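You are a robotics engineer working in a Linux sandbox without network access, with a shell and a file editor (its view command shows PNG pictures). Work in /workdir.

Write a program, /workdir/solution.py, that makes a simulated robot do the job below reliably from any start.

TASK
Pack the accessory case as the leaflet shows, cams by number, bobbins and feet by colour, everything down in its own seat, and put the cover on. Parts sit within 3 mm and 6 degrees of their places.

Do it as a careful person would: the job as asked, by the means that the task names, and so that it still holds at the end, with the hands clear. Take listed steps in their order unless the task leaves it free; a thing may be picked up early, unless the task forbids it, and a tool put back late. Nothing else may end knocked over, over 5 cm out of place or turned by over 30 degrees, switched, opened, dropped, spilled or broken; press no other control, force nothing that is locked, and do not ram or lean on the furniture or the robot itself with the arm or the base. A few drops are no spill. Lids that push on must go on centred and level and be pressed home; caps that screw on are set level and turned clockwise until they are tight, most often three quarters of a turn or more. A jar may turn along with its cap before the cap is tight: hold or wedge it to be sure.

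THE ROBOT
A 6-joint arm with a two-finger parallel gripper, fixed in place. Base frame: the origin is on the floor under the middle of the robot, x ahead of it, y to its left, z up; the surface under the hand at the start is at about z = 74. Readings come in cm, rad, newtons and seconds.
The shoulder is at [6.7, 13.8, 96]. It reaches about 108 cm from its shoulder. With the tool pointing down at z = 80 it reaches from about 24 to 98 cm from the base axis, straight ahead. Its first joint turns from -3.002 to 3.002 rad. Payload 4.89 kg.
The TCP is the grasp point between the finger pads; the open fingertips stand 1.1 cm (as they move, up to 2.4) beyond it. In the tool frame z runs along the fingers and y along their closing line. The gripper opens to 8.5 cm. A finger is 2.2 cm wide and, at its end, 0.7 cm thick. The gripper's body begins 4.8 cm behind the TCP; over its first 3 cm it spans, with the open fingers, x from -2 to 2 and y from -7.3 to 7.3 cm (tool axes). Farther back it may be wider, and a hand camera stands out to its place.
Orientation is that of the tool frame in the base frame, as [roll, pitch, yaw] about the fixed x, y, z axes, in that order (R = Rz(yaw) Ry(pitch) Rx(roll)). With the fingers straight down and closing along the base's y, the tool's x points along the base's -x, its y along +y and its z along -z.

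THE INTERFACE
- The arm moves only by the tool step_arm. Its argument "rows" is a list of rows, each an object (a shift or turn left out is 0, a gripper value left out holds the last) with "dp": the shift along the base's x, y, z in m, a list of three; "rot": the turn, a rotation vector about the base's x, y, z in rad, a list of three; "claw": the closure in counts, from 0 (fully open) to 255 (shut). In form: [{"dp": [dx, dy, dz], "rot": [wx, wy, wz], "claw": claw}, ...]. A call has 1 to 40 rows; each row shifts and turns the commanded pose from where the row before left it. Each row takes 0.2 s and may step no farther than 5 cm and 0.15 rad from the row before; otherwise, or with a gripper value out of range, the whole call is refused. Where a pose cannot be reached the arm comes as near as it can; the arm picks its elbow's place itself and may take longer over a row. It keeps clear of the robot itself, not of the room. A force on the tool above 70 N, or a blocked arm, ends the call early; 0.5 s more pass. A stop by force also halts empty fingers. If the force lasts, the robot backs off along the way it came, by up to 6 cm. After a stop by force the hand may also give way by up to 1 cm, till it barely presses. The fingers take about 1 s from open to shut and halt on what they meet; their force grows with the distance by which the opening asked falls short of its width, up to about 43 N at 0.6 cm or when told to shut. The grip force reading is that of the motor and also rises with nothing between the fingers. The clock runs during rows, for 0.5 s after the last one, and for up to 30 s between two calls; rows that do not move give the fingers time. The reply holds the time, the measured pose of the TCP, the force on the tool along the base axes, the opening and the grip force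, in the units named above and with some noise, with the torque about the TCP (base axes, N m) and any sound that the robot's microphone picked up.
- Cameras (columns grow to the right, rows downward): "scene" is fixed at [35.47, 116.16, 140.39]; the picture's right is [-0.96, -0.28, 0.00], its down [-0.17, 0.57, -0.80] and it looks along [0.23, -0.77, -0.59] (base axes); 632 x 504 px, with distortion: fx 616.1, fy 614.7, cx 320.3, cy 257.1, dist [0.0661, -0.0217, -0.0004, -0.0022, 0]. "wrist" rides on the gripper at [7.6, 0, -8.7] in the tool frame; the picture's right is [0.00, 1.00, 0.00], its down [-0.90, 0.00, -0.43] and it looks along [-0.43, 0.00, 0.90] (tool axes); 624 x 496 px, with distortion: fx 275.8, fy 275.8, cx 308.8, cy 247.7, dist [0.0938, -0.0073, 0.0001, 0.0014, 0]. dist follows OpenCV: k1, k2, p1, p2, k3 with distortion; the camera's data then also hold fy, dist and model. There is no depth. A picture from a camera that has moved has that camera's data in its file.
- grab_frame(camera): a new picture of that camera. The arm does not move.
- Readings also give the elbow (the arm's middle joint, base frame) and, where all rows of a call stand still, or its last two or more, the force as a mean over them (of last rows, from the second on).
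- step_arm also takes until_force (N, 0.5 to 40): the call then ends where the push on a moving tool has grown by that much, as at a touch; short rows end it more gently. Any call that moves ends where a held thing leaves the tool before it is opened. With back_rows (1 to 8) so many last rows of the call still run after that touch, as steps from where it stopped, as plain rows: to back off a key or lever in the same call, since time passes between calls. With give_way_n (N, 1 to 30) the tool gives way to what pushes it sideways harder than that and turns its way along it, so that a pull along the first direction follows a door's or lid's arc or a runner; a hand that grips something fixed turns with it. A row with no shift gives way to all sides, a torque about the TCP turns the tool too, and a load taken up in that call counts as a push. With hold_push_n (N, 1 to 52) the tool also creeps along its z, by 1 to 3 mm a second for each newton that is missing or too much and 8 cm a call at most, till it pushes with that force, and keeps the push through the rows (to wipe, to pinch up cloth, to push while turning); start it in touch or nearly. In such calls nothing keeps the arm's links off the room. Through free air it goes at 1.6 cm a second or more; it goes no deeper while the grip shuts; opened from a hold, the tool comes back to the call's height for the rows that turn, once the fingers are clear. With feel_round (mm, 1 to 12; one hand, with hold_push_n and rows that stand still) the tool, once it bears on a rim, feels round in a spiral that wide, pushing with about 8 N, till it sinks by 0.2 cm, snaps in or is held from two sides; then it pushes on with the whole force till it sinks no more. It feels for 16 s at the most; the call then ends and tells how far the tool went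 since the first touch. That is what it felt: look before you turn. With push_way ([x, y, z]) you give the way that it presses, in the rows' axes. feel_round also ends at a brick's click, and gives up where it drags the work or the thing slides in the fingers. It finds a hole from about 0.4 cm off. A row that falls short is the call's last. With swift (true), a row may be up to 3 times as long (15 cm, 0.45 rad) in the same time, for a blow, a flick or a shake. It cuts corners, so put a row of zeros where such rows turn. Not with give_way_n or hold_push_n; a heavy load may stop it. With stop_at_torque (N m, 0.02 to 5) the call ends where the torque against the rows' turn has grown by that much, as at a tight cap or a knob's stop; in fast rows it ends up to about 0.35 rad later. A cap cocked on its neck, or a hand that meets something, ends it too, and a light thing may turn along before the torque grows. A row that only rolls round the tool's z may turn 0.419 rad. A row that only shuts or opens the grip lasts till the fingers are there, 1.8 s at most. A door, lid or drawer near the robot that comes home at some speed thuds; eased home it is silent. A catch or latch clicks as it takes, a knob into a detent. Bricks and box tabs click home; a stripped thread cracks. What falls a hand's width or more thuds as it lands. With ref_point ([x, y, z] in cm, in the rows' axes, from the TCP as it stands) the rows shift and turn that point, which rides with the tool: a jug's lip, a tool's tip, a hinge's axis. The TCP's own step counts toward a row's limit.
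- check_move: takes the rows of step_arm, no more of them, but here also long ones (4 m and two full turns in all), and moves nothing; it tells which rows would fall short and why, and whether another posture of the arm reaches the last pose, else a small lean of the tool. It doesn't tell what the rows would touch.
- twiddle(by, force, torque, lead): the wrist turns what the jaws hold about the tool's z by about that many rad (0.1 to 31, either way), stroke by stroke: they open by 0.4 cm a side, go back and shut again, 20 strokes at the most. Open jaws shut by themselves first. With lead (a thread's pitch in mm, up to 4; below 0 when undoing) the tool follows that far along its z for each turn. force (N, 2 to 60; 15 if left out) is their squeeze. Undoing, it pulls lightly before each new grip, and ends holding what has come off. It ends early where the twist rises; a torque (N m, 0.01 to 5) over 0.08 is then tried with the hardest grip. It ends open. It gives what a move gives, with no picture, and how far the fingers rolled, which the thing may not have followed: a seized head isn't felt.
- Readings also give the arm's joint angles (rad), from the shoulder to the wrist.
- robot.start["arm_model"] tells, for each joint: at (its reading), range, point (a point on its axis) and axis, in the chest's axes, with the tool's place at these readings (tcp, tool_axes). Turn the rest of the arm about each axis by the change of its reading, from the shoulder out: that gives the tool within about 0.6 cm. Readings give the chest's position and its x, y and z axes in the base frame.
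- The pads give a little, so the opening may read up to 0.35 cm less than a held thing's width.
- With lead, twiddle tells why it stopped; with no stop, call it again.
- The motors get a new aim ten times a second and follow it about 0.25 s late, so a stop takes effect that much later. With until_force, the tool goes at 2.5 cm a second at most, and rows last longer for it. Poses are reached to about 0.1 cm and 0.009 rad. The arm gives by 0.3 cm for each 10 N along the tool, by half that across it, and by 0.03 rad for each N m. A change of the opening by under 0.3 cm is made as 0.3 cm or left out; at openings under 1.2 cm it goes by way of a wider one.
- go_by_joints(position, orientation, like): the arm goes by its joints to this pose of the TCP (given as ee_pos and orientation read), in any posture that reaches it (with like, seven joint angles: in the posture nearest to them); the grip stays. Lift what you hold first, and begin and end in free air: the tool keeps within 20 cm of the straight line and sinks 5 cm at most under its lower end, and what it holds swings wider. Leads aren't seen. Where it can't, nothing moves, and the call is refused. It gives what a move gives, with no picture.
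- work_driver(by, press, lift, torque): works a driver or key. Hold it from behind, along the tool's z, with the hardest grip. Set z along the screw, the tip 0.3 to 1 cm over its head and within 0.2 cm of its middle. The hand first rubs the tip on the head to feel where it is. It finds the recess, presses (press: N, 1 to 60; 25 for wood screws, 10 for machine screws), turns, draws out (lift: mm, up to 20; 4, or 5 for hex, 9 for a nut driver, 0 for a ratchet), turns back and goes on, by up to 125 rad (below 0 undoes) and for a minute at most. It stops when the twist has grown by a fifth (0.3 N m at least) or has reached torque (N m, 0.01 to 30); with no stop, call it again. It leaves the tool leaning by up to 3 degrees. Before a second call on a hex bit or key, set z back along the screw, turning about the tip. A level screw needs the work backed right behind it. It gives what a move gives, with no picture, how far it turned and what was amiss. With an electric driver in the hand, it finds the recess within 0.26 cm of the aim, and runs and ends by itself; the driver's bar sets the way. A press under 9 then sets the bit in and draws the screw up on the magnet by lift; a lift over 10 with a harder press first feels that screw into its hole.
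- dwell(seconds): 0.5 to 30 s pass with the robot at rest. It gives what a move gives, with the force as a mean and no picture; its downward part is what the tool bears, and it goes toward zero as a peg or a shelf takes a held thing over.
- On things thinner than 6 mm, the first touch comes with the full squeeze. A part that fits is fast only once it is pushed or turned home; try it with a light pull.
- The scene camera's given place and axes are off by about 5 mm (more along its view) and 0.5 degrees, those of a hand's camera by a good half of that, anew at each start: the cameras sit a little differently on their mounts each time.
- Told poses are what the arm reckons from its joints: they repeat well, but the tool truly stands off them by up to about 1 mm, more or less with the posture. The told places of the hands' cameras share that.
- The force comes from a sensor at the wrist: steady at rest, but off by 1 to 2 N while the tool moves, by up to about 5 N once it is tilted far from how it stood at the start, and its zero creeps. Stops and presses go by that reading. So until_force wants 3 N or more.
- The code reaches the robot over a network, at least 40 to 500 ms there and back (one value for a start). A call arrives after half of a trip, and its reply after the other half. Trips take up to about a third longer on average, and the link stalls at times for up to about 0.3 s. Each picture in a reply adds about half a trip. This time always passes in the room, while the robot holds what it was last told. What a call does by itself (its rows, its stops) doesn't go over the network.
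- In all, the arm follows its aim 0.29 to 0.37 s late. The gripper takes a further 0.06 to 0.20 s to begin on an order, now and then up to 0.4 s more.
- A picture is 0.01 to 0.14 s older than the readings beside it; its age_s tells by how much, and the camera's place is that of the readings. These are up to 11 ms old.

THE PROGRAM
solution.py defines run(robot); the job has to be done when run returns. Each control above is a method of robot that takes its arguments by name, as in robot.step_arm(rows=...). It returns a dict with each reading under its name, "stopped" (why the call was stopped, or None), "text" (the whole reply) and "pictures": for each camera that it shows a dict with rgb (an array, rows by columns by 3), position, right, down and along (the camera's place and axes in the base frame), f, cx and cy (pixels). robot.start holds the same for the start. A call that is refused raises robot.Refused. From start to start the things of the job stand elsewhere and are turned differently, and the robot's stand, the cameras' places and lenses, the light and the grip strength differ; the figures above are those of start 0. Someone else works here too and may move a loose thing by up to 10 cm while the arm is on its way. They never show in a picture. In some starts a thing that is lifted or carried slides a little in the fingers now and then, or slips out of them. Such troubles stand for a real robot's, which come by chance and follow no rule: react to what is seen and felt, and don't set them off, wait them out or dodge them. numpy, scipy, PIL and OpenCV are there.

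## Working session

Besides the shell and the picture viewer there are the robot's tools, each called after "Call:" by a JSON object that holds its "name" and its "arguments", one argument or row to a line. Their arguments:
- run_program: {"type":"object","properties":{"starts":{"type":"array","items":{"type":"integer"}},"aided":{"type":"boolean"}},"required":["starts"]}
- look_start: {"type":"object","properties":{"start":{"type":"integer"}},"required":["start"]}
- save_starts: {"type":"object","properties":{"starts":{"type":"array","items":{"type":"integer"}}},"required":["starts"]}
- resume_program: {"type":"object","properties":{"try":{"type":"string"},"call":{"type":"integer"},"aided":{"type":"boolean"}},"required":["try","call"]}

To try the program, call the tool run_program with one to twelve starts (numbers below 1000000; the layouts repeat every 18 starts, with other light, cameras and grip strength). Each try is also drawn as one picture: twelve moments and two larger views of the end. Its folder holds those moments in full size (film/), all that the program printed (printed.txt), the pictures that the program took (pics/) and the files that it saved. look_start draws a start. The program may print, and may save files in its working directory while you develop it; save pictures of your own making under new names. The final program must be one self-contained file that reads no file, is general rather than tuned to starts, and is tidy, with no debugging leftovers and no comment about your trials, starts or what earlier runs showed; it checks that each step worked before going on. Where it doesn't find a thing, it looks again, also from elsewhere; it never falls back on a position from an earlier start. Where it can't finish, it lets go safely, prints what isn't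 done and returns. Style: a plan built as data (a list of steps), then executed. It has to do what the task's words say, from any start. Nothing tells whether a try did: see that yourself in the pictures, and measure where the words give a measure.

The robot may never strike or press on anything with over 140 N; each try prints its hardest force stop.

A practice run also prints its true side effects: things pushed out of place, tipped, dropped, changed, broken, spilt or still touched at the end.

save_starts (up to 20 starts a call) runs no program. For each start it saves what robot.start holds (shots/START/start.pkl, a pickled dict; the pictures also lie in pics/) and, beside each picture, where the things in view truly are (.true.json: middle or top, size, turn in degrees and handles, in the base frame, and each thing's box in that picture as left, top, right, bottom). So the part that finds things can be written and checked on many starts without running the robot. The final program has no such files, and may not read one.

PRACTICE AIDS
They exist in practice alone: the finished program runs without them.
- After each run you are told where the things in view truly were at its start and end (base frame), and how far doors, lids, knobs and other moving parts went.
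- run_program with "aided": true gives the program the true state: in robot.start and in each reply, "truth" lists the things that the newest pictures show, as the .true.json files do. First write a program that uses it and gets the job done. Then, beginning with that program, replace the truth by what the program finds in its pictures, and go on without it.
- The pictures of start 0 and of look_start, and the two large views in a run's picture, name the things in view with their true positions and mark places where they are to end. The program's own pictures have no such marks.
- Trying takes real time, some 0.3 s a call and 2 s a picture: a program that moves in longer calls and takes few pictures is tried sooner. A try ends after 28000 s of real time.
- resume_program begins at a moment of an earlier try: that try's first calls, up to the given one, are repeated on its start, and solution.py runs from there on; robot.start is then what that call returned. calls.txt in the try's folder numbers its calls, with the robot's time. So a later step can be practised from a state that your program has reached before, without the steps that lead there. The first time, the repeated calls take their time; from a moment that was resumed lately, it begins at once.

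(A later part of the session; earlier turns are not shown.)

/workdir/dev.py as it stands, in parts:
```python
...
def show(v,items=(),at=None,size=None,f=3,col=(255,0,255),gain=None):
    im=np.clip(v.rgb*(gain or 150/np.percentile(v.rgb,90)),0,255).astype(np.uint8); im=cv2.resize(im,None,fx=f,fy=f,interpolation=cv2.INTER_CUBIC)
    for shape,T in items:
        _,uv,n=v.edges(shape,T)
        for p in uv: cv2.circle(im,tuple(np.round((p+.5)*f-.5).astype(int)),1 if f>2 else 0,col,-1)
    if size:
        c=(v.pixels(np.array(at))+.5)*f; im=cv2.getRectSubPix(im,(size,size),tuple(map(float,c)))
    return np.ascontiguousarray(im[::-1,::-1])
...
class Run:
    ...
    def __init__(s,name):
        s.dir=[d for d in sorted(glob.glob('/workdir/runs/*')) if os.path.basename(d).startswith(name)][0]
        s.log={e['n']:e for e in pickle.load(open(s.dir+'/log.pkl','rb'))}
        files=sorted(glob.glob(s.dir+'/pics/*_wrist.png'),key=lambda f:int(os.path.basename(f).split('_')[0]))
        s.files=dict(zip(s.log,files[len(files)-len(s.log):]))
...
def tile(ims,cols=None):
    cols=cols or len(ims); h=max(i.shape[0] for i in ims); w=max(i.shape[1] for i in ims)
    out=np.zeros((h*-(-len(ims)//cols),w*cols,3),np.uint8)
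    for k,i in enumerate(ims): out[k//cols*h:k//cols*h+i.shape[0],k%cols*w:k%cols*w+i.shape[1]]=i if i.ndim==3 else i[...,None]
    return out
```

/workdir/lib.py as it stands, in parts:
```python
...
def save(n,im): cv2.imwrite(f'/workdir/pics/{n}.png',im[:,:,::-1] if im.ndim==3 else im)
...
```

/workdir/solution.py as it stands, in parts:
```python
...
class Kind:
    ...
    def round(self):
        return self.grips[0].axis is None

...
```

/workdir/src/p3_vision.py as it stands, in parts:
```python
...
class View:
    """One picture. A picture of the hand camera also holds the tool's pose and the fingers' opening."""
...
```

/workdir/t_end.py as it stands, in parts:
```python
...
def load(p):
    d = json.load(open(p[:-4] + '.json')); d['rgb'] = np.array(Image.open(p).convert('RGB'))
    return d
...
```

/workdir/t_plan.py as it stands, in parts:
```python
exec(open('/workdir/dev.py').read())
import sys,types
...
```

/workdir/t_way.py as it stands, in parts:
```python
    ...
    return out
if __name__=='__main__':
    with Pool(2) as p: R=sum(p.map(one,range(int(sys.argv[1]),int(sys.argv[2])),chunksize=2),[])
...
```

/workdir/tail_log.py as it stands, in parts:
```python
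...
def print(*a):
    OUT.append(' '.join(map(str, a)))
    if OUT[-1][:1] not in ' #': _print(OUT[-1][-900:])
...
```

Call:
{"name": "run_program", "arguments": {
  "starts": [726,727,728,729,730,731,732,733,734,735,736,737]
}}

```text
start 726: the program ran to its end; ended at 853 s after 434 calls; force stops 0; side effects: none; picture: runs/035_start726/film.png
truly, at the start (base frame, cm): stitch cam middle [81.0, 10.5, 76.2], turned -90.0 degrees; stitch cam middle [74.5, 17.5, 76.2], turned -90.0 degrees; stitch cam middle [74.5, 3.5, 76.2], turned -90.0 degrees; stitch cam middle [68.0, 10.5, 76.2], turned -90.0 degrees; stitch cam middle [81.0, 17.5, 76.2], turned -90.0 degrees; wound bobbin middle [68.0, 3.5, 76.2], turned -90.0 degrees; wound bobbin middle [68.0, 17.5, 76.2], turned -90.0 degrees; wound bobbin middle [81.0, 3.5, 76.2], turned -90.0 degrees; wound bobbin middle [74.5, 10.5, 76.2], turned -90.0 degrees; zigzag foot middle [60.9, 48.7, 75.2], turned 81.0 degrees; roller foot middle [67.9, 61.8, 76.4], turned -48.0 degrees; glide foot middle [62.2, 39.7, 75.2], turned 146.0 degrees; waxed thread reel middle [92.3, 23.5, 77.3], turned -60.0 degrees; oiler middle [77.8, -3.4, 77.8], turned -99.0 degrees; needle tube middle [98.0, 9.6, 74.7], turned -91.0 degrees; race brush middle [67.6, 71.1, 75.9], turned 36.0 degrees
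truly, at the end (base frame, cm): accessory case cover middle [74.5, 34.0, 80.8], turned -90.0 degrees; blue shorts middle [74.6, -19.5, 77.1], its own corners (two of the hem, then the upper outer ends) [[73.4, -25.2, 74.5], [73.8, -14.2, 74.5], [76.6, -15.5, 77.3], [78.7, -15.6, 74.5]], the middle of its top edge [72.6, -10.3, 77.8], 25% lying open; grey mending basket middle [76.0, -19.4, 77.0], turned -90.0 degrees; folded blue shorts middle [52.0, -37.2, 76.3], turned -90.0 degrees; folded blue shorts middle [50.6, -38.0, 74.7], turned -91.0 degrees
needle tube: there is no free way
The case is packed and its cover is on.

start 727: the program ran to its end; ended at 955 s after 408 calls; force stops 0; side effects: none; picture: runs/035_start727/film.png
truly, at the start (base frame, cm): stitch cam middle [76.0, 10.5, 76.2], turned -90.0 degrees; stitch cam middle [69.5, 17.5, 76.2], turned -90.0 degrees; stitch cam middle [69.5, 3.5, 76.2], turned -90.0 degrees; stitch cam middle [63.0, 10.5, 76.2], turned -90.0 degrees; stitch cam middle [76.0, 17.5, 76.2], turned -90.0 degrees; wound bobbin middle [63.0, 3.5, 76.2], turned -90.0 degrees; wound bobbin middle [63.0, 17.5, 76.2], turned -90.0 degrees; wound bobbin middle [76.0, 3.5, 76.2], turned -90.0 degrees; wound bobbin middle [69.5, 10.5, 76.2], turned -90.0 degrees; zigzag foot middle [56.4, 27.3, 75.5], turned 101.0 degrees; roller foot middle [63.3, 48.3, 76.4], turned -3.0 degrees; glide foot middle [56.6, 50.9, 75.2], turned 165.0 degrees; waxed thread reel middle [84.7, 30.1, 77.3], turned 58.0 degrees; oiler middle [85.7, 3.4, 77.8], turned -54.0 degrees; needle tube middle [79.4, 0.5, 77.7], turned 58.0 degrees; race brush middle [62.1, 68.0, 75.9], turned 72.0 degrees
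truly, at the end (base frame, cm): accessory case cover middle [69.5, 34.1, 80.8], turned -90.0 degrees; blue shorts middle [69.6, -19.5, 77.1], its own corners (two of the hem, then the upper outer ends) [[68.4, -25.3, 74.5], [68.8, -14.2, 74.5], [71.6, -15.6, 77.3], [73.7, -15.6, 74.5]], the middle of its top edge [67.6, -10.3, 77.8], 25% lying open; grey mending basket middle [71.0, -19.4, 77.0], turned -90.0 degrees; accessory case base middle [69.5, 34.0, 77.7], turned -90.0 degrees
The case is packed and its cover is on.

start 728: the program ran to its end; ended at 950 s after 376 calls; force stops 0; side effects: none; picture: runs/035_start728/film.png
truly, at the start (base frame, cm): stitch cam middle [66.0, 15.5, 76.2], turned -90.0 degrees; stitch cam middle [59.5, 22.5, 76.2], turned -90.0 degrees; stitch cam middle [59.5, 8.5, 76.2], turned -90.0 degrees; stitch cam middle [53.0, 15.5, 76.2], turned -90.0 degrees; stitch cam middle [66.0, 22.5, 76.2], turned -90.0 degrees; wound bobbin middle [53.0, 8.5, 76.2], turned -90.0 degrees; wound bobbin middle [53.0, 22.5, 76.2], turned -90.0 degrees; wound bobbin middle [66.0, 8.5, 76.2], turned -90.0 degrees; wound bobbin middle [59.5, 15.5, 76.2], turned -90.0 degrees; zigzag foot middle [43.1, 46.8, 75.2], turned -174.0 degrees; roller foot middle [44.5, 39.7, 75.2], turned 1.0 degrees; glide foot middle [51.0, 72.2, 76.4], turned -177.0 degrees; waxed thread reel middle [71.0, 32.4, 77.3], turned 41.0 degrees; oiler middle [79.3, 4.5, 77.8], turned 157.0 degrees; needle tube middle [59.3, 2.0, 77.7], turned -95.0 degrees; race brush middle [46.8, 55.6, 74.7], turned 74.0 degrees
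truly, at the end (base frame, cm): accessory case cover middle [59.5, 39.0, 80.8], turned -90.0 degrees
The case is packed and its cover is on.

start 729: the program ran to its end; ended at 778 s after 410 calls; force stops 0; side effects: none; picture: runs/035_start729/film.png
truly, at the start (base frame, cm): stitch cam middle [76.0, 5.5, 76.2], turned -90.0 degrees; stitch cam middle [69.5, 12.5, 76.2], turned -90.0 degrees; stitch cam middle [69.5, -1.5, 76.2], turned -90.0 degrees; stitch cam middle [63.0, 5.5, 76.2], turned -90.0 degrees; stitch cam middle [76.0, 12.5, 76.2], turned -90.0 degrees; wound bobbin middle [63.0, -1.5, 76.2], turned -90.0 degrees; wound bobbin middle [63.0, 12.5, 76.2], turned -90.0 degrees; wound bobbin middle [76.0, -1.5, 76.2], turned -90.0 degrees; wound bobbin middle [69.5, 5.5, 76.2], turned -90.0 degrees; zigzag foot middle [66.4, 50.1, 76.4], turned -54.0 degrees; roller foot middle [63.5, 57.4, 76.4], turned -90.0 degrees; glide foot middle [57.5, 34.5, 75.2], turned -99.0 degrees; waxed thread reel middle [87.3, 19.4, 77.3], turned -126.0 degrees; oiler middle [89.8, -2.0, 77.8], turned -14.0 degrees; needle tube middle [85.2, 5.6, 77.7], turned -92.0 degrees; race brush middle [63.5, 63.2, 75.9], turned 56.0 degrees
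truly, at the end (base frame, cm): accessory case cover middle [69.5, 29.0, 80.8], turned -90.0 degrees; accessory case base middle [69.5, 29.0, 77.7], turned -90.0 degrees
The case is packed and its cover is on.

start 730: the program ran to its end; ended at 819 s after 421 calls; force stops 0; side effects: none; picture: runs/035_start730/film.png
truly, at the start (base frame, cm): stitch cam middle [81.0, 5.5, 76.2], turned -90.0 degrees; stitch cam middle [74.5, 12.5, 76.2], turned -90.0 degrees; stitch cam middle [74.5, -1.5, 76.2], turned -90.0 degrees; stitch cam middle [68.0, 5.5, 76.2], turned -90.0 degrees; stitch cam middle [81.0, 12.5, 76.2], turned -90.0 degrees; wound bobbin middle [68.0, -1.5, 76.2], turned -90.0 degrees; wound bobbin middle [68.0, 12.5, 76.2], turned -90.0 degrees; wound bobbin middle [81.0, -1.5, 76.2], turned -90.0 degrees; wound bobbin middle [74.5, 5.5, 76.2], turned -90.0 degrees; zigzag foot middle [61.8, 30.8, 74.6], turned -163.0 degrees; roller foot middle [58.0, 28.0, 75.2], turned -67.0 degrees; glide foot middle [60.7, 14.7, 75.2], turned -10.0 degrees; waxed thread reel middle [91.8, 39.4, 77.3], turned -2.0 degrees; oiler middle [77.3, -8.3, 77.8], turned 0.0 degrees; needle tube middle [88.8, 4.8, 77.7], turned -173.0 degrees; race brush middle [66.5, 58.8, 75.9], turned 96.0 degrees
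truly, at the end (base frame, cm): accessory case cover middle [74.5, 29.1, 80.8], turned -90.0 degrees; accessory case base middle [74.5, 29.0, 77.7], turned -90.0 degrees
The case is packed and its cover is on.

start 731: the program ran to its end; ended at 754 s after 388 calls; force stops 0; side effects: none; picture: runs/035_start731/film.png
truly, at the start (base frame, cm): stitch cam middle [81.0, 0.5, 76.2], turned -90.0 degrees; stitch cam middle [74.5, 7.5, 76.2], turned -90.0 degrees; stitch cam middle [74.5, -6.5, 76.2], turned -90.0 degrees; stitch cam middle [68.0, 0.5, 76.2], turned -90.0 degrees; stitch cam middle [81.0, 7.5, 76.2], turned -90.0 degrees; wound bobbin middle [68.0, -6.5, 76.2], turned -90.0 degrees; wound bobbin middle [68.0, 7.5, 76.2], turned -90.0 degrees; wound bobbin middle [81.0, -6.5, 76.2], turned -90.0 degrees; wound bobbin middle [74.5, 0.5, 76.2], turned -90.0 degrees; zigzag foot middle [60.8, 36.1, 75.2], turned 52.0 degrees; roller foot middle [70.7, 48.6, 76.4], turned 0.0 degrees; glide foot middle [63.4, 30.4, 75.2], turned -173.0 degrees; waxed thread reel middle [89.2, 32.8, 77.3], turned -77.0 degrees; oiler middle [77.6, -13.8, 77.8], turned -40.0 degrees; needle tube middle [91.8, -2.0, 77.7], turned 34.0 degrees; race brush middle [69.7, 40.0, 75.9], turned -43.0 degrees
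truly, at the end (base frame, cm): accessory case cover middle [74.5, 24.0, 80.8], turned -90.0 degrees; blue shorts middle [74.6, -29.5, 77.1], its own corners (two of the hem, then the upper outer ends) [[73.4, -35.2, 74.5], [73.8, -24.2, 74.5], [76.6, -25.5, 77.3], [78.7, -25.6, 74.5]], the middle of its top edge [72.6, -20.3, 77.8], 25% lying open; grey mending basket middle [76.0, -29.4, 77.0], turned -90.0 degrees; folded blue shorts middle [52.0, -47.2, 76.3], turned -90.0 degrees; folded blue shorts middle [50.6, -48.0, 74.7], turned -91.0 degrees
The case is packed and its cover is on.

start 732: the program ran to its end; ended at 960 s after 401 calls; force stops 0; side effects: none; picture: runs/035_start732/film.png
truly, at the start (base frame, cm): stitch cam middle [86.0, 0.5, 76.2], turned -90.0 degrees; stitch cam middle [79.5, 7.5, 76.2], turned -90.0 degrees; stitch cam middle [79.5, -6.5, 76.2], turned -90.0 degrees; stitch cam middle [73.0, 0.5, 76.2], turned -90.0 degrees; stitch cam middle [86.0, 7.5, 76.2], turned -90.0 degrees; wound bobbin middle [73.0, -6.5, 76.2], turned -90.0 degrees; wound bobbin middle [73.0, 7.5, 76.2], turned -90.0 degrees; wound bobbin middle [86.0, -6.5, 76.2], turned -90.0 degrees; wound bobbin middle [79.5, 0.5, 76.2], turned -90.0 degrees; zigzag foot middle [76.3, 45.4, 76.4], turned 59.0 degrees; roller foot middle [73.1, 54.3, 76.4], turned -54.0 degrees; glide foot middle [66.6, 31.9, 75.2], turned -121.0 degrees; waxed thread reel middle [95.5, 20.1, 77.3], turned -136.0 degrees; oiler middle [99.1, -1.6, 77.8], turned 107.0 degrees; needle tube middle [79.3, -11.5, 77.7], turned 94.0 degrees; race brush middle [71.3, 60.2, 75.9], turned -155.0 degrees
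truly, at the end (base frame, cm): accessory case cover middle [79.5, 23.9, 80.8], turned -90.0 degrees; accessory case base middle [79.5, 24.0, 77.7], turned -90.0 degrees
grey foot: the fingers did not get it
The case is packed and its cover is on.

start 733: the program ran to its end; ended at 1476 s after 599 calls; force stops 0; side effects: none; picture: runs/035_start733/film.png
truly, at the start (base frame, cm): stitch cam middle [86.0, 0.5, 76.2], turned -90.0 degrees; stitch cam middle [79.5, 7.5, 76.2], turned -90.0 degrees; stitch cam middle [79.5, -6.5, 76.2], turned -90.0 degrees; stitch cam middle [73.0, 0.5, 76.2], turned -90.0 degrees; stitch cam middle [86.0, 7.5, 76.2], turned -90.0 degrees; wound bobbin middle [73.0, -6.5, 76.2], turned -90.0 degrees; wound bobbin middle [73.0, 7.5, 76.2], turned -90.0 degrees; wound bobbin middle [86.0, -6.5, 76.2], turned -90.0 degrees; wound bobbin middle [79.5, 0.5, 76.2], turned -90.0 degrees; zigzag foot middle [76.5, 40.8, 76.4], turned 94.0 degrees; roller foot middle [73.4, 52.4, 76.4], turned -90.0 degrees; glide foot middle [64.6, 40.7, 75.2], turned 137.0 degrees; waxed thread reel middle [96.9, 36.7, 77.3], turned -54.0 degrees; oiler middle [90.8, -1.1, 77.8], turned -178.0 degrees; needle tube middle [96.4, -1.1, 77.7], turned -90.0 degrees; race brush middle [73.7, 60.6, 75.9], turned 13.0 degrees
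truly, at the end (base frame, cm): accessory case cover middle [79.4, 24.0, 80.8], turned -90.0 degrees
cam 4: stopped in row 4: the held thing left the tool; the commanded pose is now the measured one
cover: it does not go onto the tray
cover: it does not go onto the tray
cover: it does not go onto the tray
cover: it does not go onto the tray
The case is packed and its cover is on.

start 734: the program ran to its end; ended at 797 s after 394 calls; force stops 0; side effects: none; picture: runs/035_start734/film.png
truly, at the start (base frame, cm): stitch cam middle [81.0, 0.5, 76.2], turned -90.0 degrees; stitch cam middle [74.5, 7.5, 76.2], turned -90.0 degrees; stitch cam middle [74.5, -6.5, 76.2], turned -90.0 degrees; stitch cam middle [68.0, 0.5, 76.2], turned -90.0 degrees; stitch cam middle [81.0, 7.5, 76.2], turned -90.0 degrees; wound bobbin middle [68.0, -6.5, 76.2], turned -90.0 degrees; wound bobbin middle [68.0, 7.5, 76.2], turned -90.0 degrees; wound bobbin middle [81.0, -6.5, 76.2], turned -90.0 degrees; wound bobbin middle [74.5, 0.5, 76.2], turned -90.0 degrees; zigzag foot middle [67.2, 42.9, 76.4], turned -105.0 degrees; roller foot middle [68.2, 47.5, 76.4], turned -138.0 degrees; glide foot middle [66.8, 61.6, 76.4], turned 91.0 degrees; waxed thread reel middle [87.7, 17.4, 77.3], turned -49.0 degrees; oiler middle [88.5, -3.5, 77.8], turned -90.0 degrees; needle tube middle [90.9, 0.2, 77.7], turned 139.0 degrees; race brush middle [69.5, 58.5, 75.9], turned 0.0 degrees
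truly, at the end (base frame, cm): accessory case cover middle [74.5, 24.0, 80.8], turned -90.0 degrees
brush: the fingers did not get it
The case is packed and its cover is on.

start 735: the program ran to its end; ended at 849 s after 380 calls; force stops 0; side effects: none; picture: runs/035_start735/film.png
truly, at the start (base frame, cm): stitch cam middle [81.0, 5.5, 76.2], turned -90.0 degrees; stitch cam middle [74.5, 12.5, 76.2], turned -90.0 degrees; stitch cam middle [74.5, -1.5, 76.2], turned -90.0 degrees; stitch cam middle [68.0, 5.5, 76.2], turned -90.0 degrees; stitch cam middle [81.0, 12.5, 76.2], turned -90.0 degrees; wound bobbin middle [68.0, -1.5, 76.2], turned -90.0 degrees; wound bobbin middle [81.0, -1.5, 76.2], turned -90.0 degrees; wound bobbin middle [74.5, 5.5, 76.2], turned -90.0 degrees; zigzag foot middle [60.9, 40.2, 75.2], turned -141.0 degrees; roller foot middle [70.4, 50.1, 76.4], turned 90.0 degrees; glide foot middle [60.5, 30.4, 75.2], turned -7.0 degrees; waxed thread reel middle [90.9, 16.2, 77.3], turned -179.0 degrees; oiler middle [92.4, 3.9, 77.8], turned -70.0 degrees; needle tube middle [86.4, -2.5, 77.7], turned 31.0 degrees; race brush middle [65.4, 56.3, 75.9], turned 7.0 degrees; accessory case cover middle [81.5, 55.5, 80.0], turned -90.0 degrees
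truly, at the end (base frame, cm): accessory case cover middle [74.5, 29.0, 80.8], turned -90.0 degrees; blue shorts middle [74.6, -24.5, 77.1], its own corners (two of the hem, then the upper outer ends) [[73.4, -30.2, 74.5], [73.8, -19.2, 74.5], [76.6, -20.5, 77.3], [78.7, -20.6, 74.5]], the middle of its top edge [72.6, -15.3, 77.8], 25% lying open; folded blue shorts middle [52.0, -42.2, 76.3], turned -90.0 degrees; grey mending basket middle [76.0, -24.4, 77.0], turned -90.0 degrees; folded blue shorts middle [50.6, -43.0, 74.7], turned -91.0 degrees
The case is packed and its cover is on.

start 736: the program ran to its end; ended at 915 s after 401 calls; force stops 0; side effects: none; picture: runs/035_start736/film.png
truly, at the start (base frame, cm): stitch cam middle [71.0, -4.5, 76.2], turned -90.0 degrees; stitch cam middle [64.5, 2.5, 76.2], turned -90.0 degrees; stitch cam middle [64.5, -11.5, 76.2], turned -90.0 degrees; stitch cam middle [58.0, -4.5, 76.2], turned -90.0 degrees; stitch cam middle [71.0, 2.5, 76.2], turned -90.0 degrees; wound bobbin middle [58.0, -11.5, 76.2], turned -90.0 degrees; wound bobbin middle [58.0, 2.5, 76.2], turned -90.0 degrees; wound bobbin middle [71.0, -11.5, 76.2], turned -90.0 degrees; wound bobbin middle [64.5, -4.5, 76.2], turned -90.0 degrees; zigzag foot middle [51.6, 33.5, 75.2], turned -17.0 degrees; roller foot middle [60.3, 56.7, 76.4], turned -73.0 degrees; glide foot middle [49.9, 8.5, 75.2], turned -81.0 degrees; waxed thread reel middle [77.4, 3.0, 77.3], turned 83.0 degrees; oiler middle [72.6, -16.3, 77.8], turned 138.0 degrees; needle tube middle [64.5, -16.6, 77.7], turned -162.0 degrees; race brush middle [56.7, 49.9, 75.9], turned -121.0 degrees
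truly, at the end (base frame, cm): accessory case cover middle [64.5, 19.0, 80.8], turned -90.0 degrees; accessory case base middle [64.5, 19.0, 77.7], turned -90.0 degrees; accessory case board middle [70.0, 19.0, 75.2], turned -90.0 degrees; blue shorts middle [64.6, -34.5, 77.1], its own corners (two of the hem, then the upper outer ends) [[63.4, -40.3, 74.5], [63.8, -29.2, 74.5], [66.6, -30.6, 77.3], [68.7, -30.6, 74.5]], the middle of its top edge [62.6, -25.3, 77.8], 25% lying open
The case is packed and its cover is on.

start 737: the program ran to its end; ended at 855 s after 426 calls; force stops 0; side effects: none; picture: runs/035_start737/film.png
truly, at the start (base frame, cm): stitch cam middle [71.0, 0.5, 76.2], turned -90.0 degrees; stitch cam middle [64.5, 7.5, 76.2], turned -90.0 degrees; stitch cam middle [64.5, -6.5, 76.2], turned -90.0 degrees; stitch cam middle [58.0, 0.5, 76.2], turned -90.0 degrees; stitch cam middle [71.0, 7.5, 76.2], turned -90.0 degrees; wound bobbin middle [58.0, -6.5, 76.2], turned -90.0 degrees; wound bobbin middle [58.0, 7.5, 76.2], turned -90.0 degrees; wound bobbin middle [71.0, -6.5, 76.2], turned -90.0 degrees; wound bobbin middle [64.5, 0.5, 76.2], turned -90.0 degrees; zigzag foot middle [50.3, 39.3, 75.2], turned 83.0 degrees; roller foot middle [52.6, 21.5, 74.6], turned -13.0 degrees; glide foot middle [50.5, 25.6, 75.2], turned -119.0 degrees; waxed thread reel middle [81.2, 7.4, 77.3], turned -132.0 degrees; oiler middle [74.4, -12.3, 77.8], turned -100.0 degrees; needle tube middle [83.3, -17.0, 76.5], turned 29.0 degrees; race brush middle [59.9, 56.3, 75.9], turned 111.0 degrees
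truly, at the end (base frame, cm): accessory case cover middle [64.5, 24.1, 80.8], turned -90.0 degrees; blue shorts middle [64.6, -29.5, 77.1], its own corners (two of the hem, then the upper outer ends) [[63.4, -35.2, 74.5], [63.8, -24.2, 74.5], [66.6, -25.5, 77.3], [68.7, -25.6, 74.5]], the middle of its top edge [62.6, -20.3, 77.8], 25% lying open; grey mending basket middle [66.0, -29.4, 77.0], turned -90.0 degrees; accessory case base middle [64.5, 24.0, 77.7], turned -90.0 degrees; folded blue shorts middle [42.0, -47.2, 76.3], turned -90.0 degrees
The case is packed and its cover is on.
```

```bash
cd /workdir; md5sum solution.py; python - <<'EOF'
import glob, json, os
run='035_start733'
pics = sorted(glob.glob(f'runs/{run}/pics/*_wrist.json'), key=lambda p: int(os.path.basename(p).split('_')[0]))
grabs = [l.split() for l in open(f'runs/{run}/calls.txt') if 'grab' in l]
for p, g in list(zip(pics[1:], grabs))[-56:]:
    d = json.load(open(p)); print(p[-14:-11], 'call', g[0], 't', g[1], d['position'], [round(a,3) for a in d['along']])
EOF
```

```text
31012b7bd87956f743afffd7c0b0dbc6  solution.py
423 call 375 t 887.5 [79.56, 12.43, 96.65] [-0.003, 0.818, -0.576]
437 call 388 t 916.8 [85.75, 32.73, 106.14] [0.031, 0.764, -0.644]
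439 call 390 t 924.1 [70.79, 58.84, 106.09] [0.684, -0.352, -0.639]
441 call 392 t 929.2 [73.72, 32.63, 95.8] [0.284, -0.413, -0.865]
443 call 394 t 935.6 [73.17, 15.64, 95.87] [0.304, 0.397, -0.866]
445 call 396 t 940.2 [77.47, 24.16, 98.39] [0.432, -0.0, -0.902]
448 call 399 t 951.7 [86.54, 38.8, 92.53] [0.001, 0.822, -0.57]
453 call 403 t 959.3 [86.49, 39.01, 89.02] [0.001, 0.822, -0.57]
456 call 406 t 966.8 [79.52, 12.36, 96.92] [-0.003, 0.817, -0.577]
469 call 419 t 996.4 [85.82, 32.74, 106.11] [0.029, 0.765, -0.644]
471 call 421 t 1003.6 [70.82, 58.76, 106.14] [0.685, -0.346, -0.641]
474 call 423 t 1008.6 [73.74, 32.63, 95.74] [0.288, -0.413, -0.864]
476 call 425 t 1015.0 [73.29, 15.62, 95.76] [0.297, 0.401, -0.867]
478 call 427 t 1019.7 [77.51, 23.99, 98.29] [0.434, 0.005, -0.901]
481 call 430 t 1030.9 [86.63, 52.01, 100.01] [0.004, 0.078, -0.997]
485 call 434 t 1038.2 [86.49, 51.96, 96.49] [0.004, 0.077, -0.997]
488 call 437 t 1045.5 [79.59, 25.41, 104.17] [0.003, 0.083, -0.997]
502 call 450 t 1080.7 [85.6, 32.68, 106.03] [0.031, 0.763, -0.645]
506 call 454 t 1090.8 [70.79, 58.72, 106.09] [0.687, -0.348, -0.638]
508 call 456 t 1095.9 [73.69, 32.55, 95.72] [0.289, -0.414, -0.863]
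510 call 458 t 1102.0 [73.22, 15.68, 95.73] [0.301, 0.404, -0.864]
512 call 460 t 1106.5 [77.54, 24.12, 98.28] [0.434, -0.001, -0.901]
515 call 463 t 1117.6 [86.84, 39.15, 92.35] [-0.004, 0.825, -0.565]
520 call 467 t 1125.0 [86.82, 39.28, 88.84] [-0.004, 0.825, -0.565]
523 call 470 t 1132.3 [79.58, 12.52, 96.54] [-0.002, 0.823, -0.568]
536 call 483 t 1162.5 [85.73, 32.73, 106.16] [0.032, 0.765, -0.643]
538 call 485 t 1169.8 [70.77, 58.78, 106.14] [0.687, -0.344, -0.64]
540 call 487 t 1174.8 [73.69, 32.6, 95.94] [0.286, -0.407, -0.868]
543 call 489 t 1181.1 [73.26, 15.63, 95.91] [0.295, 0.402, -0.867]
545 call 491 t 1185.4 [77.45, 24.09, 98.54] [0.432, 0.001, -0.902]
547 call 493 t 1191.8 [71.71, 22.21, 98.52] [0.382, -0.319, -0.868]
549 call 495 t 1198.0 [74.62, 6.2, 98.52] [0.228, 0.442, -0.868]
551 call 497 t 1204.8 [73.68, 32.58, 95.86] [0.289, -0.407, -0.867]
555 call 501 t 1214.0 [73.25, 15.58, 95.78] [0.3, 0.402, -0.865]
557 call 503 t 1218.5 [77.49, 24.04, 98.32] [0.435, 0.001, -0.9]
559 call 505 t 1225.0 [71.76, 22.34, 98.31] [0.385, -0.329, -0.862]
561 call 507 t 1231.3 [74.56, 6.14, 98.31] [0.235, 0.446, -0.864]
564 call 510 t 1240.5 [79.62, 8.47, 92.65] [0.001, 0.429, -0.903]
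577 call 522 t 1273.1 [64.47, 45.09, 95.92] [0.467, -0.191, -0.863]
579 call 524 t 1279.3 [72.21, 30.59, 95.89] [0.082, 0.495, -0.865]
582 call 527 t 1288.8 [63.47, 34.29, 84.87] [0.805, 0.489, -0.335]
586 call 531 t 1297.6 [63.46, 34.43, 78.7] [0.813, 0.477, -0.334]
596 call 540 t 1327.4 [64.32, 44.93, 97.05] [0.464, -0.191, -0.865]
598 call 542 t 1333.7 [72.1, 30.59, 97.05] [0.081, 0.492, -0.867]
601 call 545 t 1339.5 [74.03, 33.94, 92.69] [-0.001, 0.432, -0.902]
605 call 549 t 1347.4 [74.01, 34.04, 88.04] [-0.001, 0.432, -0.902]
608 call 552 t 1355.0 [79.26, 7.73, 94.53] [0.003, 0.427, -0.904]
618 call 562 t 1376.0 [79.43, 7.88, 94.18] [0.002, 0.427, -0.904]
624 call 567 t 1388.5 [73.89, 32.71, 95.78] [0.284, -0.414, -0.865]
626 call 569 t 1394.6 [73.23, 15.58, 95.82] [0.298, 0.402, -0.866]
628 call 571 t 1399.2 [77.44, 23.99, 98.3] [0.435, 0.002, -0.9]
631 call 574 t 1410.5 [86.57, 51.95, 100.06] [0.007, 0.077, -0.997]
635 call 578 t 1418.1 [86.41, 51.86, 96.57] [0.007, 0.077, -0.997]
638 call 581 t 1425.5 [79.55, 25.4, 104.34] [0.004, 0.083, -0.997]
654 call 596 t 1461.9 [76.35, 13.43, 110.45] [0.124, 0.411, -0.903]
656 call 598 t 1468.5 [71.38, 31.2, 110.43] [0.327, -0.281, -0.902]
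```

View /workdir/runs/035_start733/film.png

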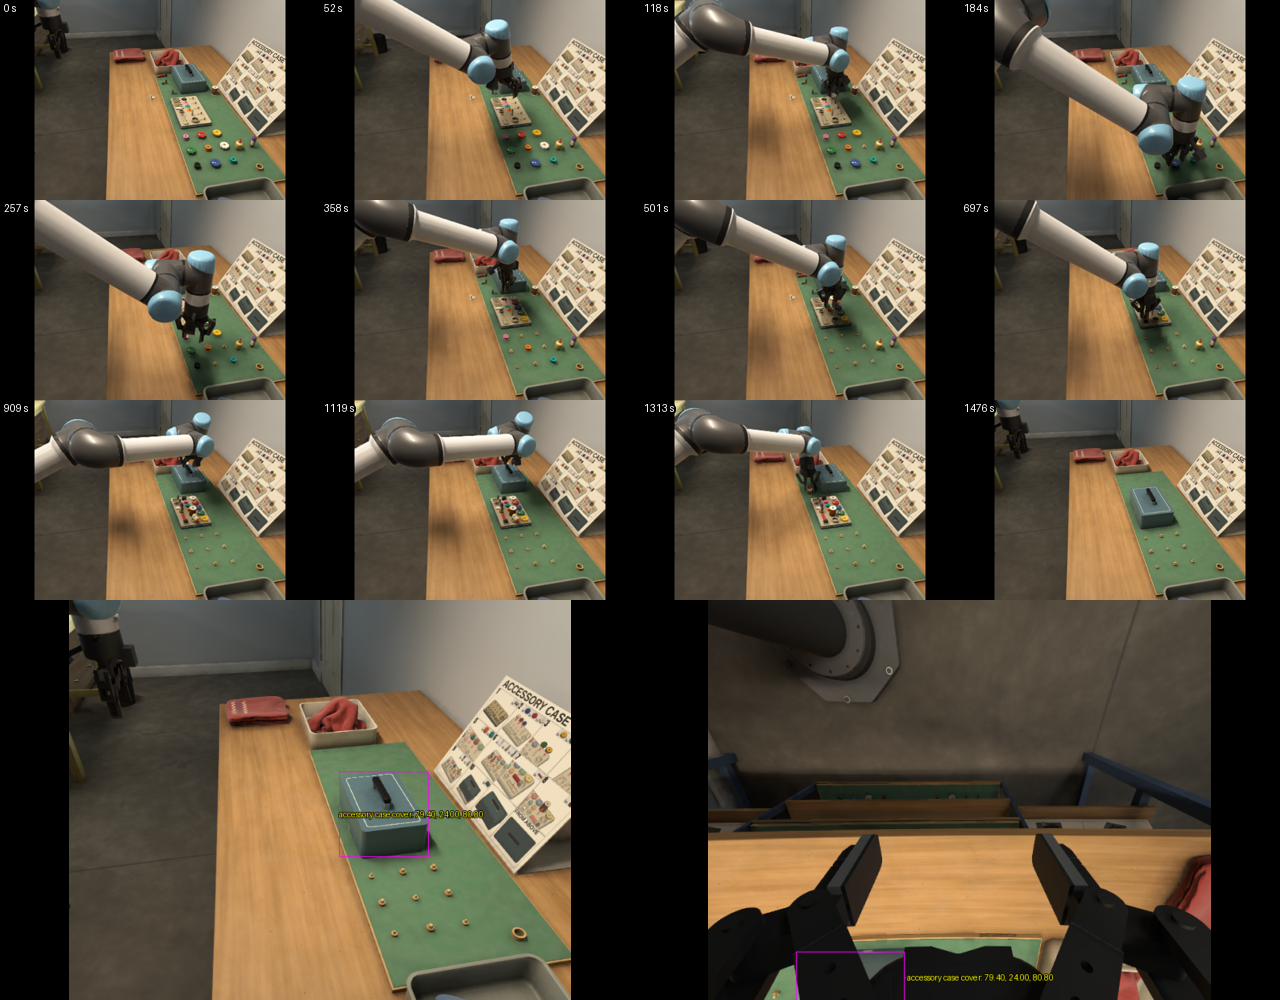

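```bash
cd /workdir; export OMP_NUM_THREADS=1 OPENBLAS_NUM_THREADS=1; ls runs/035_start733/pics | grep png | sed 's/_wrist.png//' | awk '$1>385 && $1<425' | tr '\n' ' '; cat > t_o.py <<'EOF'
exec(open('/workdir/dev.py').read())
def pic(run,n):
    f=f'runs/{run}/pics/{n:03d}_wrist.png'; j=json.load(open(f[:-3]+'json')); j['rgb']=cv2.imread(f)[:,:,::-1]; return View(j)
if __name__=='__main__':
    ims=[]
    for n in map(int,sys.argv[1:]):
        im=show(pic('035_start733',n),at=(79.4,16.5,79),size=400,f=4); cv2.putText(im,str(n),(5,22),0,.8,(255,255,0),2); ims.append(im)
    lib.save('o',tile(ims,4))
EOF
python t_o.py 441 443 445 476 510 543 549 626
```

```text
387 391 395 405 408 410 413 416 420 423 
```

View /workdir/pics/o.png

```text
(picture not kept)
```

```bash
cd /workdir; grep -n "def \|^class " src/p6_finder.py; sed -n '/def gauge/,/def is_bare/p' src/p6_finder.py | head -90
```

```text
5:def likeness(seen, paint, hue=0.17, light=0.4):
15:def about_middle(kind, T, x):
21:class Finder:
27:    def __init__(self, world):
31:    def set_balance(self, views):
37:    def study(self, view):
68:    def known_paints(self, view, name):
84:    def study_for(self, kind, view):
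97:    def evidence(self, kind, view):
106:    def new_edges(self, kind, view):
115:    def spots(self, kind, evidence):
137:    def witnesses(self, kind, views, point):
144:    def attitudes(self, kind, anyhow):
158:    def levels(self, kind, point, radius):
163:    def guesses(self, kind, evidence, views, spot, anyhow):
185:        def flat(points, back, focal):
213:    def fit(self, kind, views, T, spread, reaches):
219:    def outline(self, kind, view, T):
227:    def contrast(self, kind, views, T):
242:    def colour(self, kind, views, T):
259:    def read_numeral(self, kind, views, T):
278:    def window_suits(self, kind, views, T):
289:    def agreement(self, kind, views, T, share):
296:    def track(self, kind, views, T, reaches=(6, 4, 3, 2, 1.5), yaw=0.15):
300:    def gauge(self, kind, views, T):
304:    def shows_through(self, kind, views, T):
314:    def verify(self, kind, views, T):
323:    def refine(self, kind, views, T, anyhow=False):
339:    def polish(self, kind, views, T, score):
345:    def findings(self, kind, views, near, anyhow):
359:    def search(self, kind, views, near=None, anyhow=False):
368:    def leads(self, kind, views):
374:    def is_bare(self, view, points, known):
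    def gauge(self, kind, views, T):
        """As track, but the height and the tilt are measured too."""
        return self.fit(kind, views, T, [0.3, 0.3, 0.3, 0.2, 0.2, 0.15], (4, 3, 3, 2, 1.5))

    def shows_through(self, kind, views, T):
        """The share of the tray's edges behind a thing at this pose that the pictures show all the same."""
        tray, marks = self.world.pose("tray"), []
        for view in views:
            points, uv, normals = view.edges(TRAY, tray, self.world.standing(kind.name))
            behind = kind.shape.hides(carry(inv(T) @ tray, points), carry(inv(T), view.camera[:3, 3]), -0.12)
            miss, clear = view.nearest_edges(uv[behind], normals[behind], 1.5)
            marks += list(clear * np.exp(-(miss / 1.3) ** 2))
        return np.mean(marks) if marks else 0.4

    def verify(self, kind, views, T):
        """The pose of a part that should be at T on the tray, measured anew; None if the pictures do not show it."""
        level, share = self.track(kind, views, T, (3, 2, 1.5))
        if len(views) > 1:
            tilted, better = self.gauge(kind, views, T)
            if better > share + 0.06:
                level, share = tilted, better - 0.06
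        return level if share - 0.4 * self.shows_through(kind, views, level) > 0.25 else None

    def refine(self, kind, views, T, anyhow=False):
        """Fit a rough pose to the pictures. Returns it and its agreement."""
        anyhow |= len(views) > 1 and self.world.over_tray(carry(T, kind.shape.middle), 0)
        tilt = 0.3 if anyhow else FIXED
        T, share = self.fit(kind, views, T, [0.5, 0.5, 0.4 if len(views) > 1 else FIXED, tilt, tilt, 0.3], (5, 4, 3, 2))
        if kind.numeral:
            T = self.read_numeral(kind, views, T)
        bottom = carry(T, kind.shape.vertices)[:, 2].min()
        levels = self.levels(kind, carry(T, kind.shape.middle), 1)
        level = min(levels, key=lambda level: abs(level - bottom))
        resting = abs(level - bottom) < 0.3 and not anyhow
        T = shifted(T, Z * (level - bottom) * resting)
        T, share = self.fit(kind, views, T, [0.3, 0.3, FIXED if resting else 0.2, tilt, tilt, 0.2], (3, 2, 1.5))
        sunk = min(levels) - carry(T, kind.shape.vertices)[:, 2].min()
        return T, self.agreement(kind, views, T, share) * (1 if resting else np.interp(sunk, (0.3, 1.2), (0.9, 0.6)))

    def polish(self, kind, views, T, score):
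        """Fit anew from poses round about T, and keep what agrees best."""
        for step in np.random.default_rng(0).normal(0, 0.22, (14, 6)):
            T, score = max((T, score), self.refine(kind, views, about_middle(kind, T, step), True), key=agreement_of)
        return T, score

    def findings(self, kind, views, near, anyhow):
        """The likeliest places, or those near a point, each with the best pose there and its agreement."""
        evidence = {view: self.evidence(kind, view) for view in views}
        spots, tried = self.spots(kind, evidence), []
        if near is not None:
            spots = [spot for spot in spots if norm((spot - near)[:2]) < 4] + [near]
        for spot in spots:
            if len(tried) < (4 if anyhow else 10) and all(norm(spot - other) > kind.shape.radius for other in tried):
                tried.append(spot)
                witnesses = self.witnesses(kind, views, spot)
                guesses = self.guesses(kind, evidence, witnesses, spot, anyhow) if witnesses else []
                if guesses:
                    yield max((self.refine(kind, witnesses, T, anyhow) for T in guesses), key=agreement_of)

    def search(self, kind, views, near=None, anyhow=False):
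        """The kind's likeliest pose in the pictures, and how well it agrees with them."""
        best = (None, 0.0)
        for number, found in enumerate(self.findings(kind, views, near, anyhow)):
            best = max(best, found, key=agreement_of)
            if best[1] > self.SURE and number > 0:
                break
        return best

    def leads(self, kind, views):
        """The places that are worth a closer look, the best first; the one with the strongest colours always is."""
        found = [(max(score, 0.21 * (number == 0)), carry(T, kind.shape.middle))
                 for number, (T, score) in enumerate(self.findings(kind, views, None, False))]
        return [point for score, point in sorted(found, key=lambda item: -item[0])[:3] if score > 0.2]

    def is_bare(self, view, points, known):
```

```bash
cd /workdir; export OMP_NUM_THREADS=1 OPENBLAS_NUM_THREADS=1; cat > t_o2.py <<'EOF'
exec(open('/workdir/t_o.py').read().rsplit("if __name__",1)[0])
ims=[]
for n,at in ((387,(90.8,-1.1,78)),(391,(90.8,-1.1,78)),(395,(79.4,15.5,83)),(405,(79.4,15.5,80)),(408,(79.4,15.5,79)),(410,(79.4,15.5,79))):
    v=pic('035_start733',n); im=show(v,at=at,size=420,f=2.2); cv2.putText(im,str(n),(5,22),0,.8,(255,255,0),2); ims.append(im); print(n,v.camera[:3,3])
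lib.save('o',tile(ims,3))
EOF
python t_o2.py; sed -n '1,104p;213,303p' src/p6_finder.py; awk '$1>=340 && $1<=364' runs/035_start733/calls.txt | tr '\n' ';'
```

```text
387 [84.4  -5.03 92.68]
391 [84.42 -4.95 88.01]
395 [75.66  8.92 94.43]
405 [75.69  9.09 94.2 ]
408 [73.87 32.6  95.71]
410 [73.25 15.67 95.7 ]


# --------------------------------------------------------------------------------- finding things

def likeness(seen, paint, hue=0.17, light=0.4):
    """How well tones suit a paint that may lie in shade or be paled by glare (0 to 1)."""
    own = tones(PAINTS[paint])
    share = np.clip(seen[..., :2] @ own[:2] / (own[:2] @ own[:2] + 1e-3), 0.65, 1.1)
    brighter = (seen[..., 2] - own[2]) / 0.6
    gleam = light * (1.3 if paint in GLEAMING else 0.5)
    return np.exp(-0.5 * (norm(seen[..., :2] - share[..., None] * own[:2]) / hue) ** 2
                  - 0.5 * ((brighter - np.clip(brighter, -light, gleam)) / 0.3) ** 2)


def about_middle(kind, T, x):
    """The pose T, shifted by x[:3] and turned by x[3:6] about the thing's middle."""
    middle = carry(T, kind.shape.middle)
    return pose(middle + x[:3], turn(x[3:6])) @ shifted(T, -middle)


class Finder:
    """Finds the things in pictures of the hand camera."""

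    SURE, FAIR, LIKELY = 0.5, 0.42, 0.33
    SEEN, BLANK = 0.4, 0.025

    def __init__(self, world):
        self.world = world
        self.balance = np.ones(3)

    def set_balance(self, views):
        """Take the colour cast from the tray's plate."""
        bare = carry(self.world.pose("tray"), corners(np.arange(-10, 10, 0.5), (-2.0, 1.7, 5.8), (0,)))
        seen = np.vstack([view.sample(view.pixels(bare[view.sees(bare)])) for view in views])
        self.balance = np.array(PAINTS["plate"]) / np.median(seen, 0)

    def study(self, view):
        """Note the picture's tones under even light, and how unlike the floor around it each pixel is."""
        if view.tones is not None:
            return
        seen = tones(view.rgb * self.balance)
        size = seen.shape[1::-1]
        small = cv2.resize(seen, None, fx=0.25, fy=0.25, interpolation=cv2.INTER_AREA)
        mat = view.area(self.world.pose("board"), 15.0, 39.5, (0,))
        board = view.area(self.world.pose("board"), 15.6, 40.1, (-BOARD_HEIGHT, 0))
        plate, inner = (view.area(self.world.pose("tray"), a, a - 4, (0,)) for a in (10.7, 10.2))
        floors = (("wood", ~mat), ("mat", board & ~inner), ("plate", plate))
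        distance, light = np.full(seen.shape[:2], 9, np.float32), np.zeros(seen.shape[:2], np.float32)
        for paint, mask in floors:
            own = tones(PAINTS[paint])
            floor, scale = np.zeros_like(small) + own, np.array([0.1, 0.1, 0.5])
            inside = cv2.resize(mask.astype(np.float32), small.shape[1::-1], interpolation=cv2.INTER_AREA)
            for _ in range(3):
                weight = (inside * np.exp(-0.5 * norm((small - floor) / scale) ** 2))[..., None].astype(np.float32)
                floor = ((cv2.GaussianBlur(weight * small, (0, 0), 4) + 1e-3 * own)
                         / (cv2.GaussianBlur(weight, (0, 0), 4)[..., None] + 1e-3))
                scale = np.array([0.06, 0.06, 0.2])
            floor = cv2.resize(floor, size)
            off = seen - floor
            here = np.hypot(norm(off[..., :2]) / 0.11, off[..., 2] / np.where(off[..., 2] < 0, 0.42, 0.25))
            distance[mask] = np.minimum(distance, here)[mask]
            light[mask] = np.clip(floor[..., 2] - own[2], -0.45, 0.2)[mask]
        view.tones = seen - light[..., None] * Z.astype(np.float32)
        view.unusual = distance ** 4 / (distance ** 4 + 1)
        rim = board & ~mat
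        view.unusual[rim] *= 1 - 0.7 * likeness(view.tones[rim], "wood", 0.2, 1.2)

    def known_paints(self, view, name):
        """For each paint, the pixels that show a known thing of it, other than the one named; None is any paint."""
        masks = defaultdict(lambda: np.zeros(view.rgb.shape[:2], np.uint8))
        for value, solid in zip((1, 0), TRAY_BASE.solids):
            view.shade(masks[None], carry(self.world.pose("tray"), solid.points), value)
        hand = (hand_shape(view.gap, False), view.tool)
        for shape, T in self.world.others(name, "board", "leaflet", "cover") + [hand]:
            for solid in shape.solids:
                if solid.paint not in ("plate", "case"):
                    view.shade(masks[solid.paint], carry(T, solid.skin), 1)
        for skin, _, _ in (self.world.skins[tall] for tall in ("leaflet", "cover") if tall in self.world.skins):
            view.shade(masks[None], skin[skin[:, 2] > self.world.pose("board")[2, 3] + 2.5], 1)
            for paint in ("grey", "case"):
                view.shade(masks[paint], skin, 1)
        return {paint: cv2.dilate(mask, np.ones((7, 7))) > 0 for paint, mask in masks.items()}

    def study_for(self, kind, view):
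        """Note which pixels are free to show the kind, and which are strange: unlike the floor and the known things."""
        self.study(view)
        if view.studied_for == (kind, self.world.changes):
            return
        masks = self.known_paints(view, kind.name)
        view.studied_for, view.free, view.strange = (kind, self.world.changes), ~masks.pop(None), view.unusual.copy()
        for known, mask in masks.items():
            seen = view.tones[mask & view.free]
            like = np.max([likeness(seen, paint, 0.22, 0.8) for paint in kind.shape.paints], 0)
            explained = np.minimum(1, 1.4 * likeness(seen, known, 0.22, 1.5) / (like + 0.02))
            view.strange[mask & view.free] *= 1 - explained ** 2

    def evidence(self, kind, view):
        """For each of the kind's paints: up to 1 where a pixel shows it, down to -1 where it shows an unlike floor."""
        self.study_for(kind, view)
        maps, empty = [], 1 - 0.6 * view.unusual - 0.4 * view.strange
        for paint in kind.shape.paints:
            like = likeness(view.tones, paint, 0.22, 0.8)
            maps.append(view.free * (view.strange * (1.2 * like - 0.2) - empty * (1 - 0.85 * like ** 2)))
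        return np.stack(maps, -1).astype(np.float32)
    def fit(self, kind, views, T, spread, reaches):
        sightings = [Sighting(view, kind.shape, lambda x, view=view: (view.camera, about_middle(kind, T, x)),
                              self.world.screens(kind.name)) for view in views]
        x, share, count = fit_edges(sightings, spread, reaches)
        return about_middle(kind, T, x), share * min(1, count / (25 * len(views)))

    def outline(self, kind, view, T):
        """A picture of the thing at this pose that holds the numbers of its paints, from 1."""
        self.study(view)
        label = np.zeros(view.rgb.shape[:2], np.uint8)
        for solid in sorted(kind.shape.solids, key=lambda solid: -norm(carry(T, solid.middle) - view.camera[:3, 3])):
            view.shade(label, carry(T, solid.points), list(kind.shape.paints).index(solid.paint) + 1)
        return label

    def contrast(self, kind, views, T):
        """How much more unlike the floor the pictures are inside the thing's outline than just outside it."""
        marks = []
        for view in views:
            self.study_for(kind, view)
            label, free = self.outline(kind, view, T), view.free
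            inside = np.minimum(label, 1)
            around = (cv2.dilate(inside, np.ones((13, 13))) - cv2.dilate(inside, np.ones((5, 5)))) > 0
            if (inside * free).sum() > 10 and around.any():
                floor = np.median(view.tones[around], 0)
                telling = np.array([0] + [1.1 - likeness(floor, paint, 0.22, 0.8) for paint in kind.shape.paints])
                marks.append(np.average(view.strange, weights=telling[label] * free)
                             - (view.strange * free)[around].mean())
        return max(0.0, np.mean(marks)) if marks else 0.0

    def colour(self, kind, views, T):
        """How well the colours inside the thing's outline suit its paints (0 to 1)."""
        marks = []
        for view in views:
            label = self.outline(kind, view, T)
            for solid in hand_shape(view.gap, False).solids:
                view.shade(label, carry(view.tool, solid.points), 0)
            mark = count = 0
            for k, paint in enumerate(kind.shape.paints):
                seen = view.tones[cv2.erode((label == k + 1).astype(np.uint8), np.ones((3, 3))) > 0]
                if len(seen) > 8:
                    lit = seen[np.argsort(seen[:, 2])[len(seen) * 4 // 10:len(seen) * 9 // 10]].mean(0)
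                    mark, count = mark + len(seen) ** 0.5 * likeness(lit, paint), count + len(seen) ** 0.5
            if count:
                marks.append(mark / count)
        return (max(marks) + np.mean(marks)) / 2 if marks else 0.0

    def read_numeral(self, kind, views, T):
        """The pose turned so that the number is where the pictures show it, or on the back of a blank face."""
        x, y, z = kind.numeral
        readings = []
        for face in (T, T @ half_turn(X, kind.shape.middle)):
            rings = np.array([carry(face, circle(0, 0, z, np.hypot(x, y) + 0.1 * k, 72)) for k in range(-2, 3)])
            inks, least = [np.zeros(72)], self.BLANK + 0.005 * face[2, 2]
            for view in views:
                if unit(view.camera[:3, 3] - face[:3, 3]) @ face[:3, 2] > 0.3:
                    seen = view.sees(rings.reshape(-1, 3), self.world.screens(kind.name)).reshape(5, 72)
                    light = np.log(view.sample(view.pixels(rings))[..., 1] + 12)
                    ink = abs(light - ndimage.median_filter(light, (1, 23), mode="wrap")) - 0.05
                    inks.append(ndimage.gaussian_filter1d((seen * ink.clip(0, 0.5)).mean(0), 3, mode="wrap"))
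                    least *= not seen.all()
            if np.max(inks) > self.BLANK:
                face = face @ pose(R=turn(Z * ((np.sum(inks, 0).argmax() + 0.5) * np.pi / 36 - np.arctan2(y, x))))
            readings.append((max(least, np.max(inks)), face))
        return max(readings, key=lambda reading: reading[0])[1]

    def window_suits(self, kind, views, T):
        """False where the pictures show a foot's sole with a window that it should not have, or without its own."""
        marks = []
        for view in views:
            eye = carry(inv(T), view.camera[:3, 3])
            points = corners((-0.33, 0.33), (-1.28, -0.78, -0.25), (0.26 if eye[2] > 0 else -0.01,))
            if abs(unit(eye)[2]) > 0.35 and (view.sees(carry(T, points)) & ~kind.shape.hides(points, eye, -0.01)).all():
                seen = view.sample(view.pixels(carry(T, points)), view.tones).reshape(2, 3, 3)
                marks.append(norm(seen[:, 1] - (seen[:, 0] + seen[:, 2]) / 2).mean())
        return not marks or (np.mean(marks) > 0.07) == kind.window

    def agreement(self, kind, views, T, share):
        """How well a pose agrees with the pictures (0 to 1), given the share of its edges that they show."""
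        on_tray = self.world.over_tray(carry(T, kind.shape.middle), 0.5)
        colour = self.colour(kind, views, T)
        score = (share * colour * (share if on_tray else self.contrast(kind, views, T))) ** 0.5 * share ** 0.25
        return score * (1 if on_tray or kind.window is None or self.window_suits(kind, views, T) else 0.5)

    def track(self, kind, views, T, reaches=(6, 4, 3, 2, 1.5), yaw=0.15):
        """Fit a pose that is nearly right, at the same height. Returns it and the share of its edges that show."""
        return self.fit(kind, views, T, [0.3, 0.3, FIXED, FIXED, FIXED, yaw], reaches)

    def gauge(self, kind, views, T):
        """As track, but the height and the tilt are measured too."""
        return self.fit(kind, views, T, [0.3, 0.3, 0.3, 0.2, 0.2, 0.15], (4, 3, 3, 2, 1.5))

340 806.9 s step_arm;341 807.5 s grab_frame;342 809.2 s step_arm;343 813.1 s step_arm;344 814.8 s step_arm;345 815.3 s grab_frame;346 817.8 s step_arm;347 821.4 s step_arm;348 821.9 s grab_frame;349 823.9 s step_arm;350 827.1 s step_arm;351 828.6 s step_arm;352 830.3 s step_arm;353 832.0 s step_arm;354 835.9 s step_arm;355 837.3 s step_arm;356 840.0 s step_arm;357 842.0 s step_arm;358 842.5 s grab_frame;359 848.8 s step_arm;360 850.9 s step_arm;361 851.4 s grab_frame;362 857.4 s step_arm;363 857.8 s grab_frame;364 861.6 s step_arm;
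```

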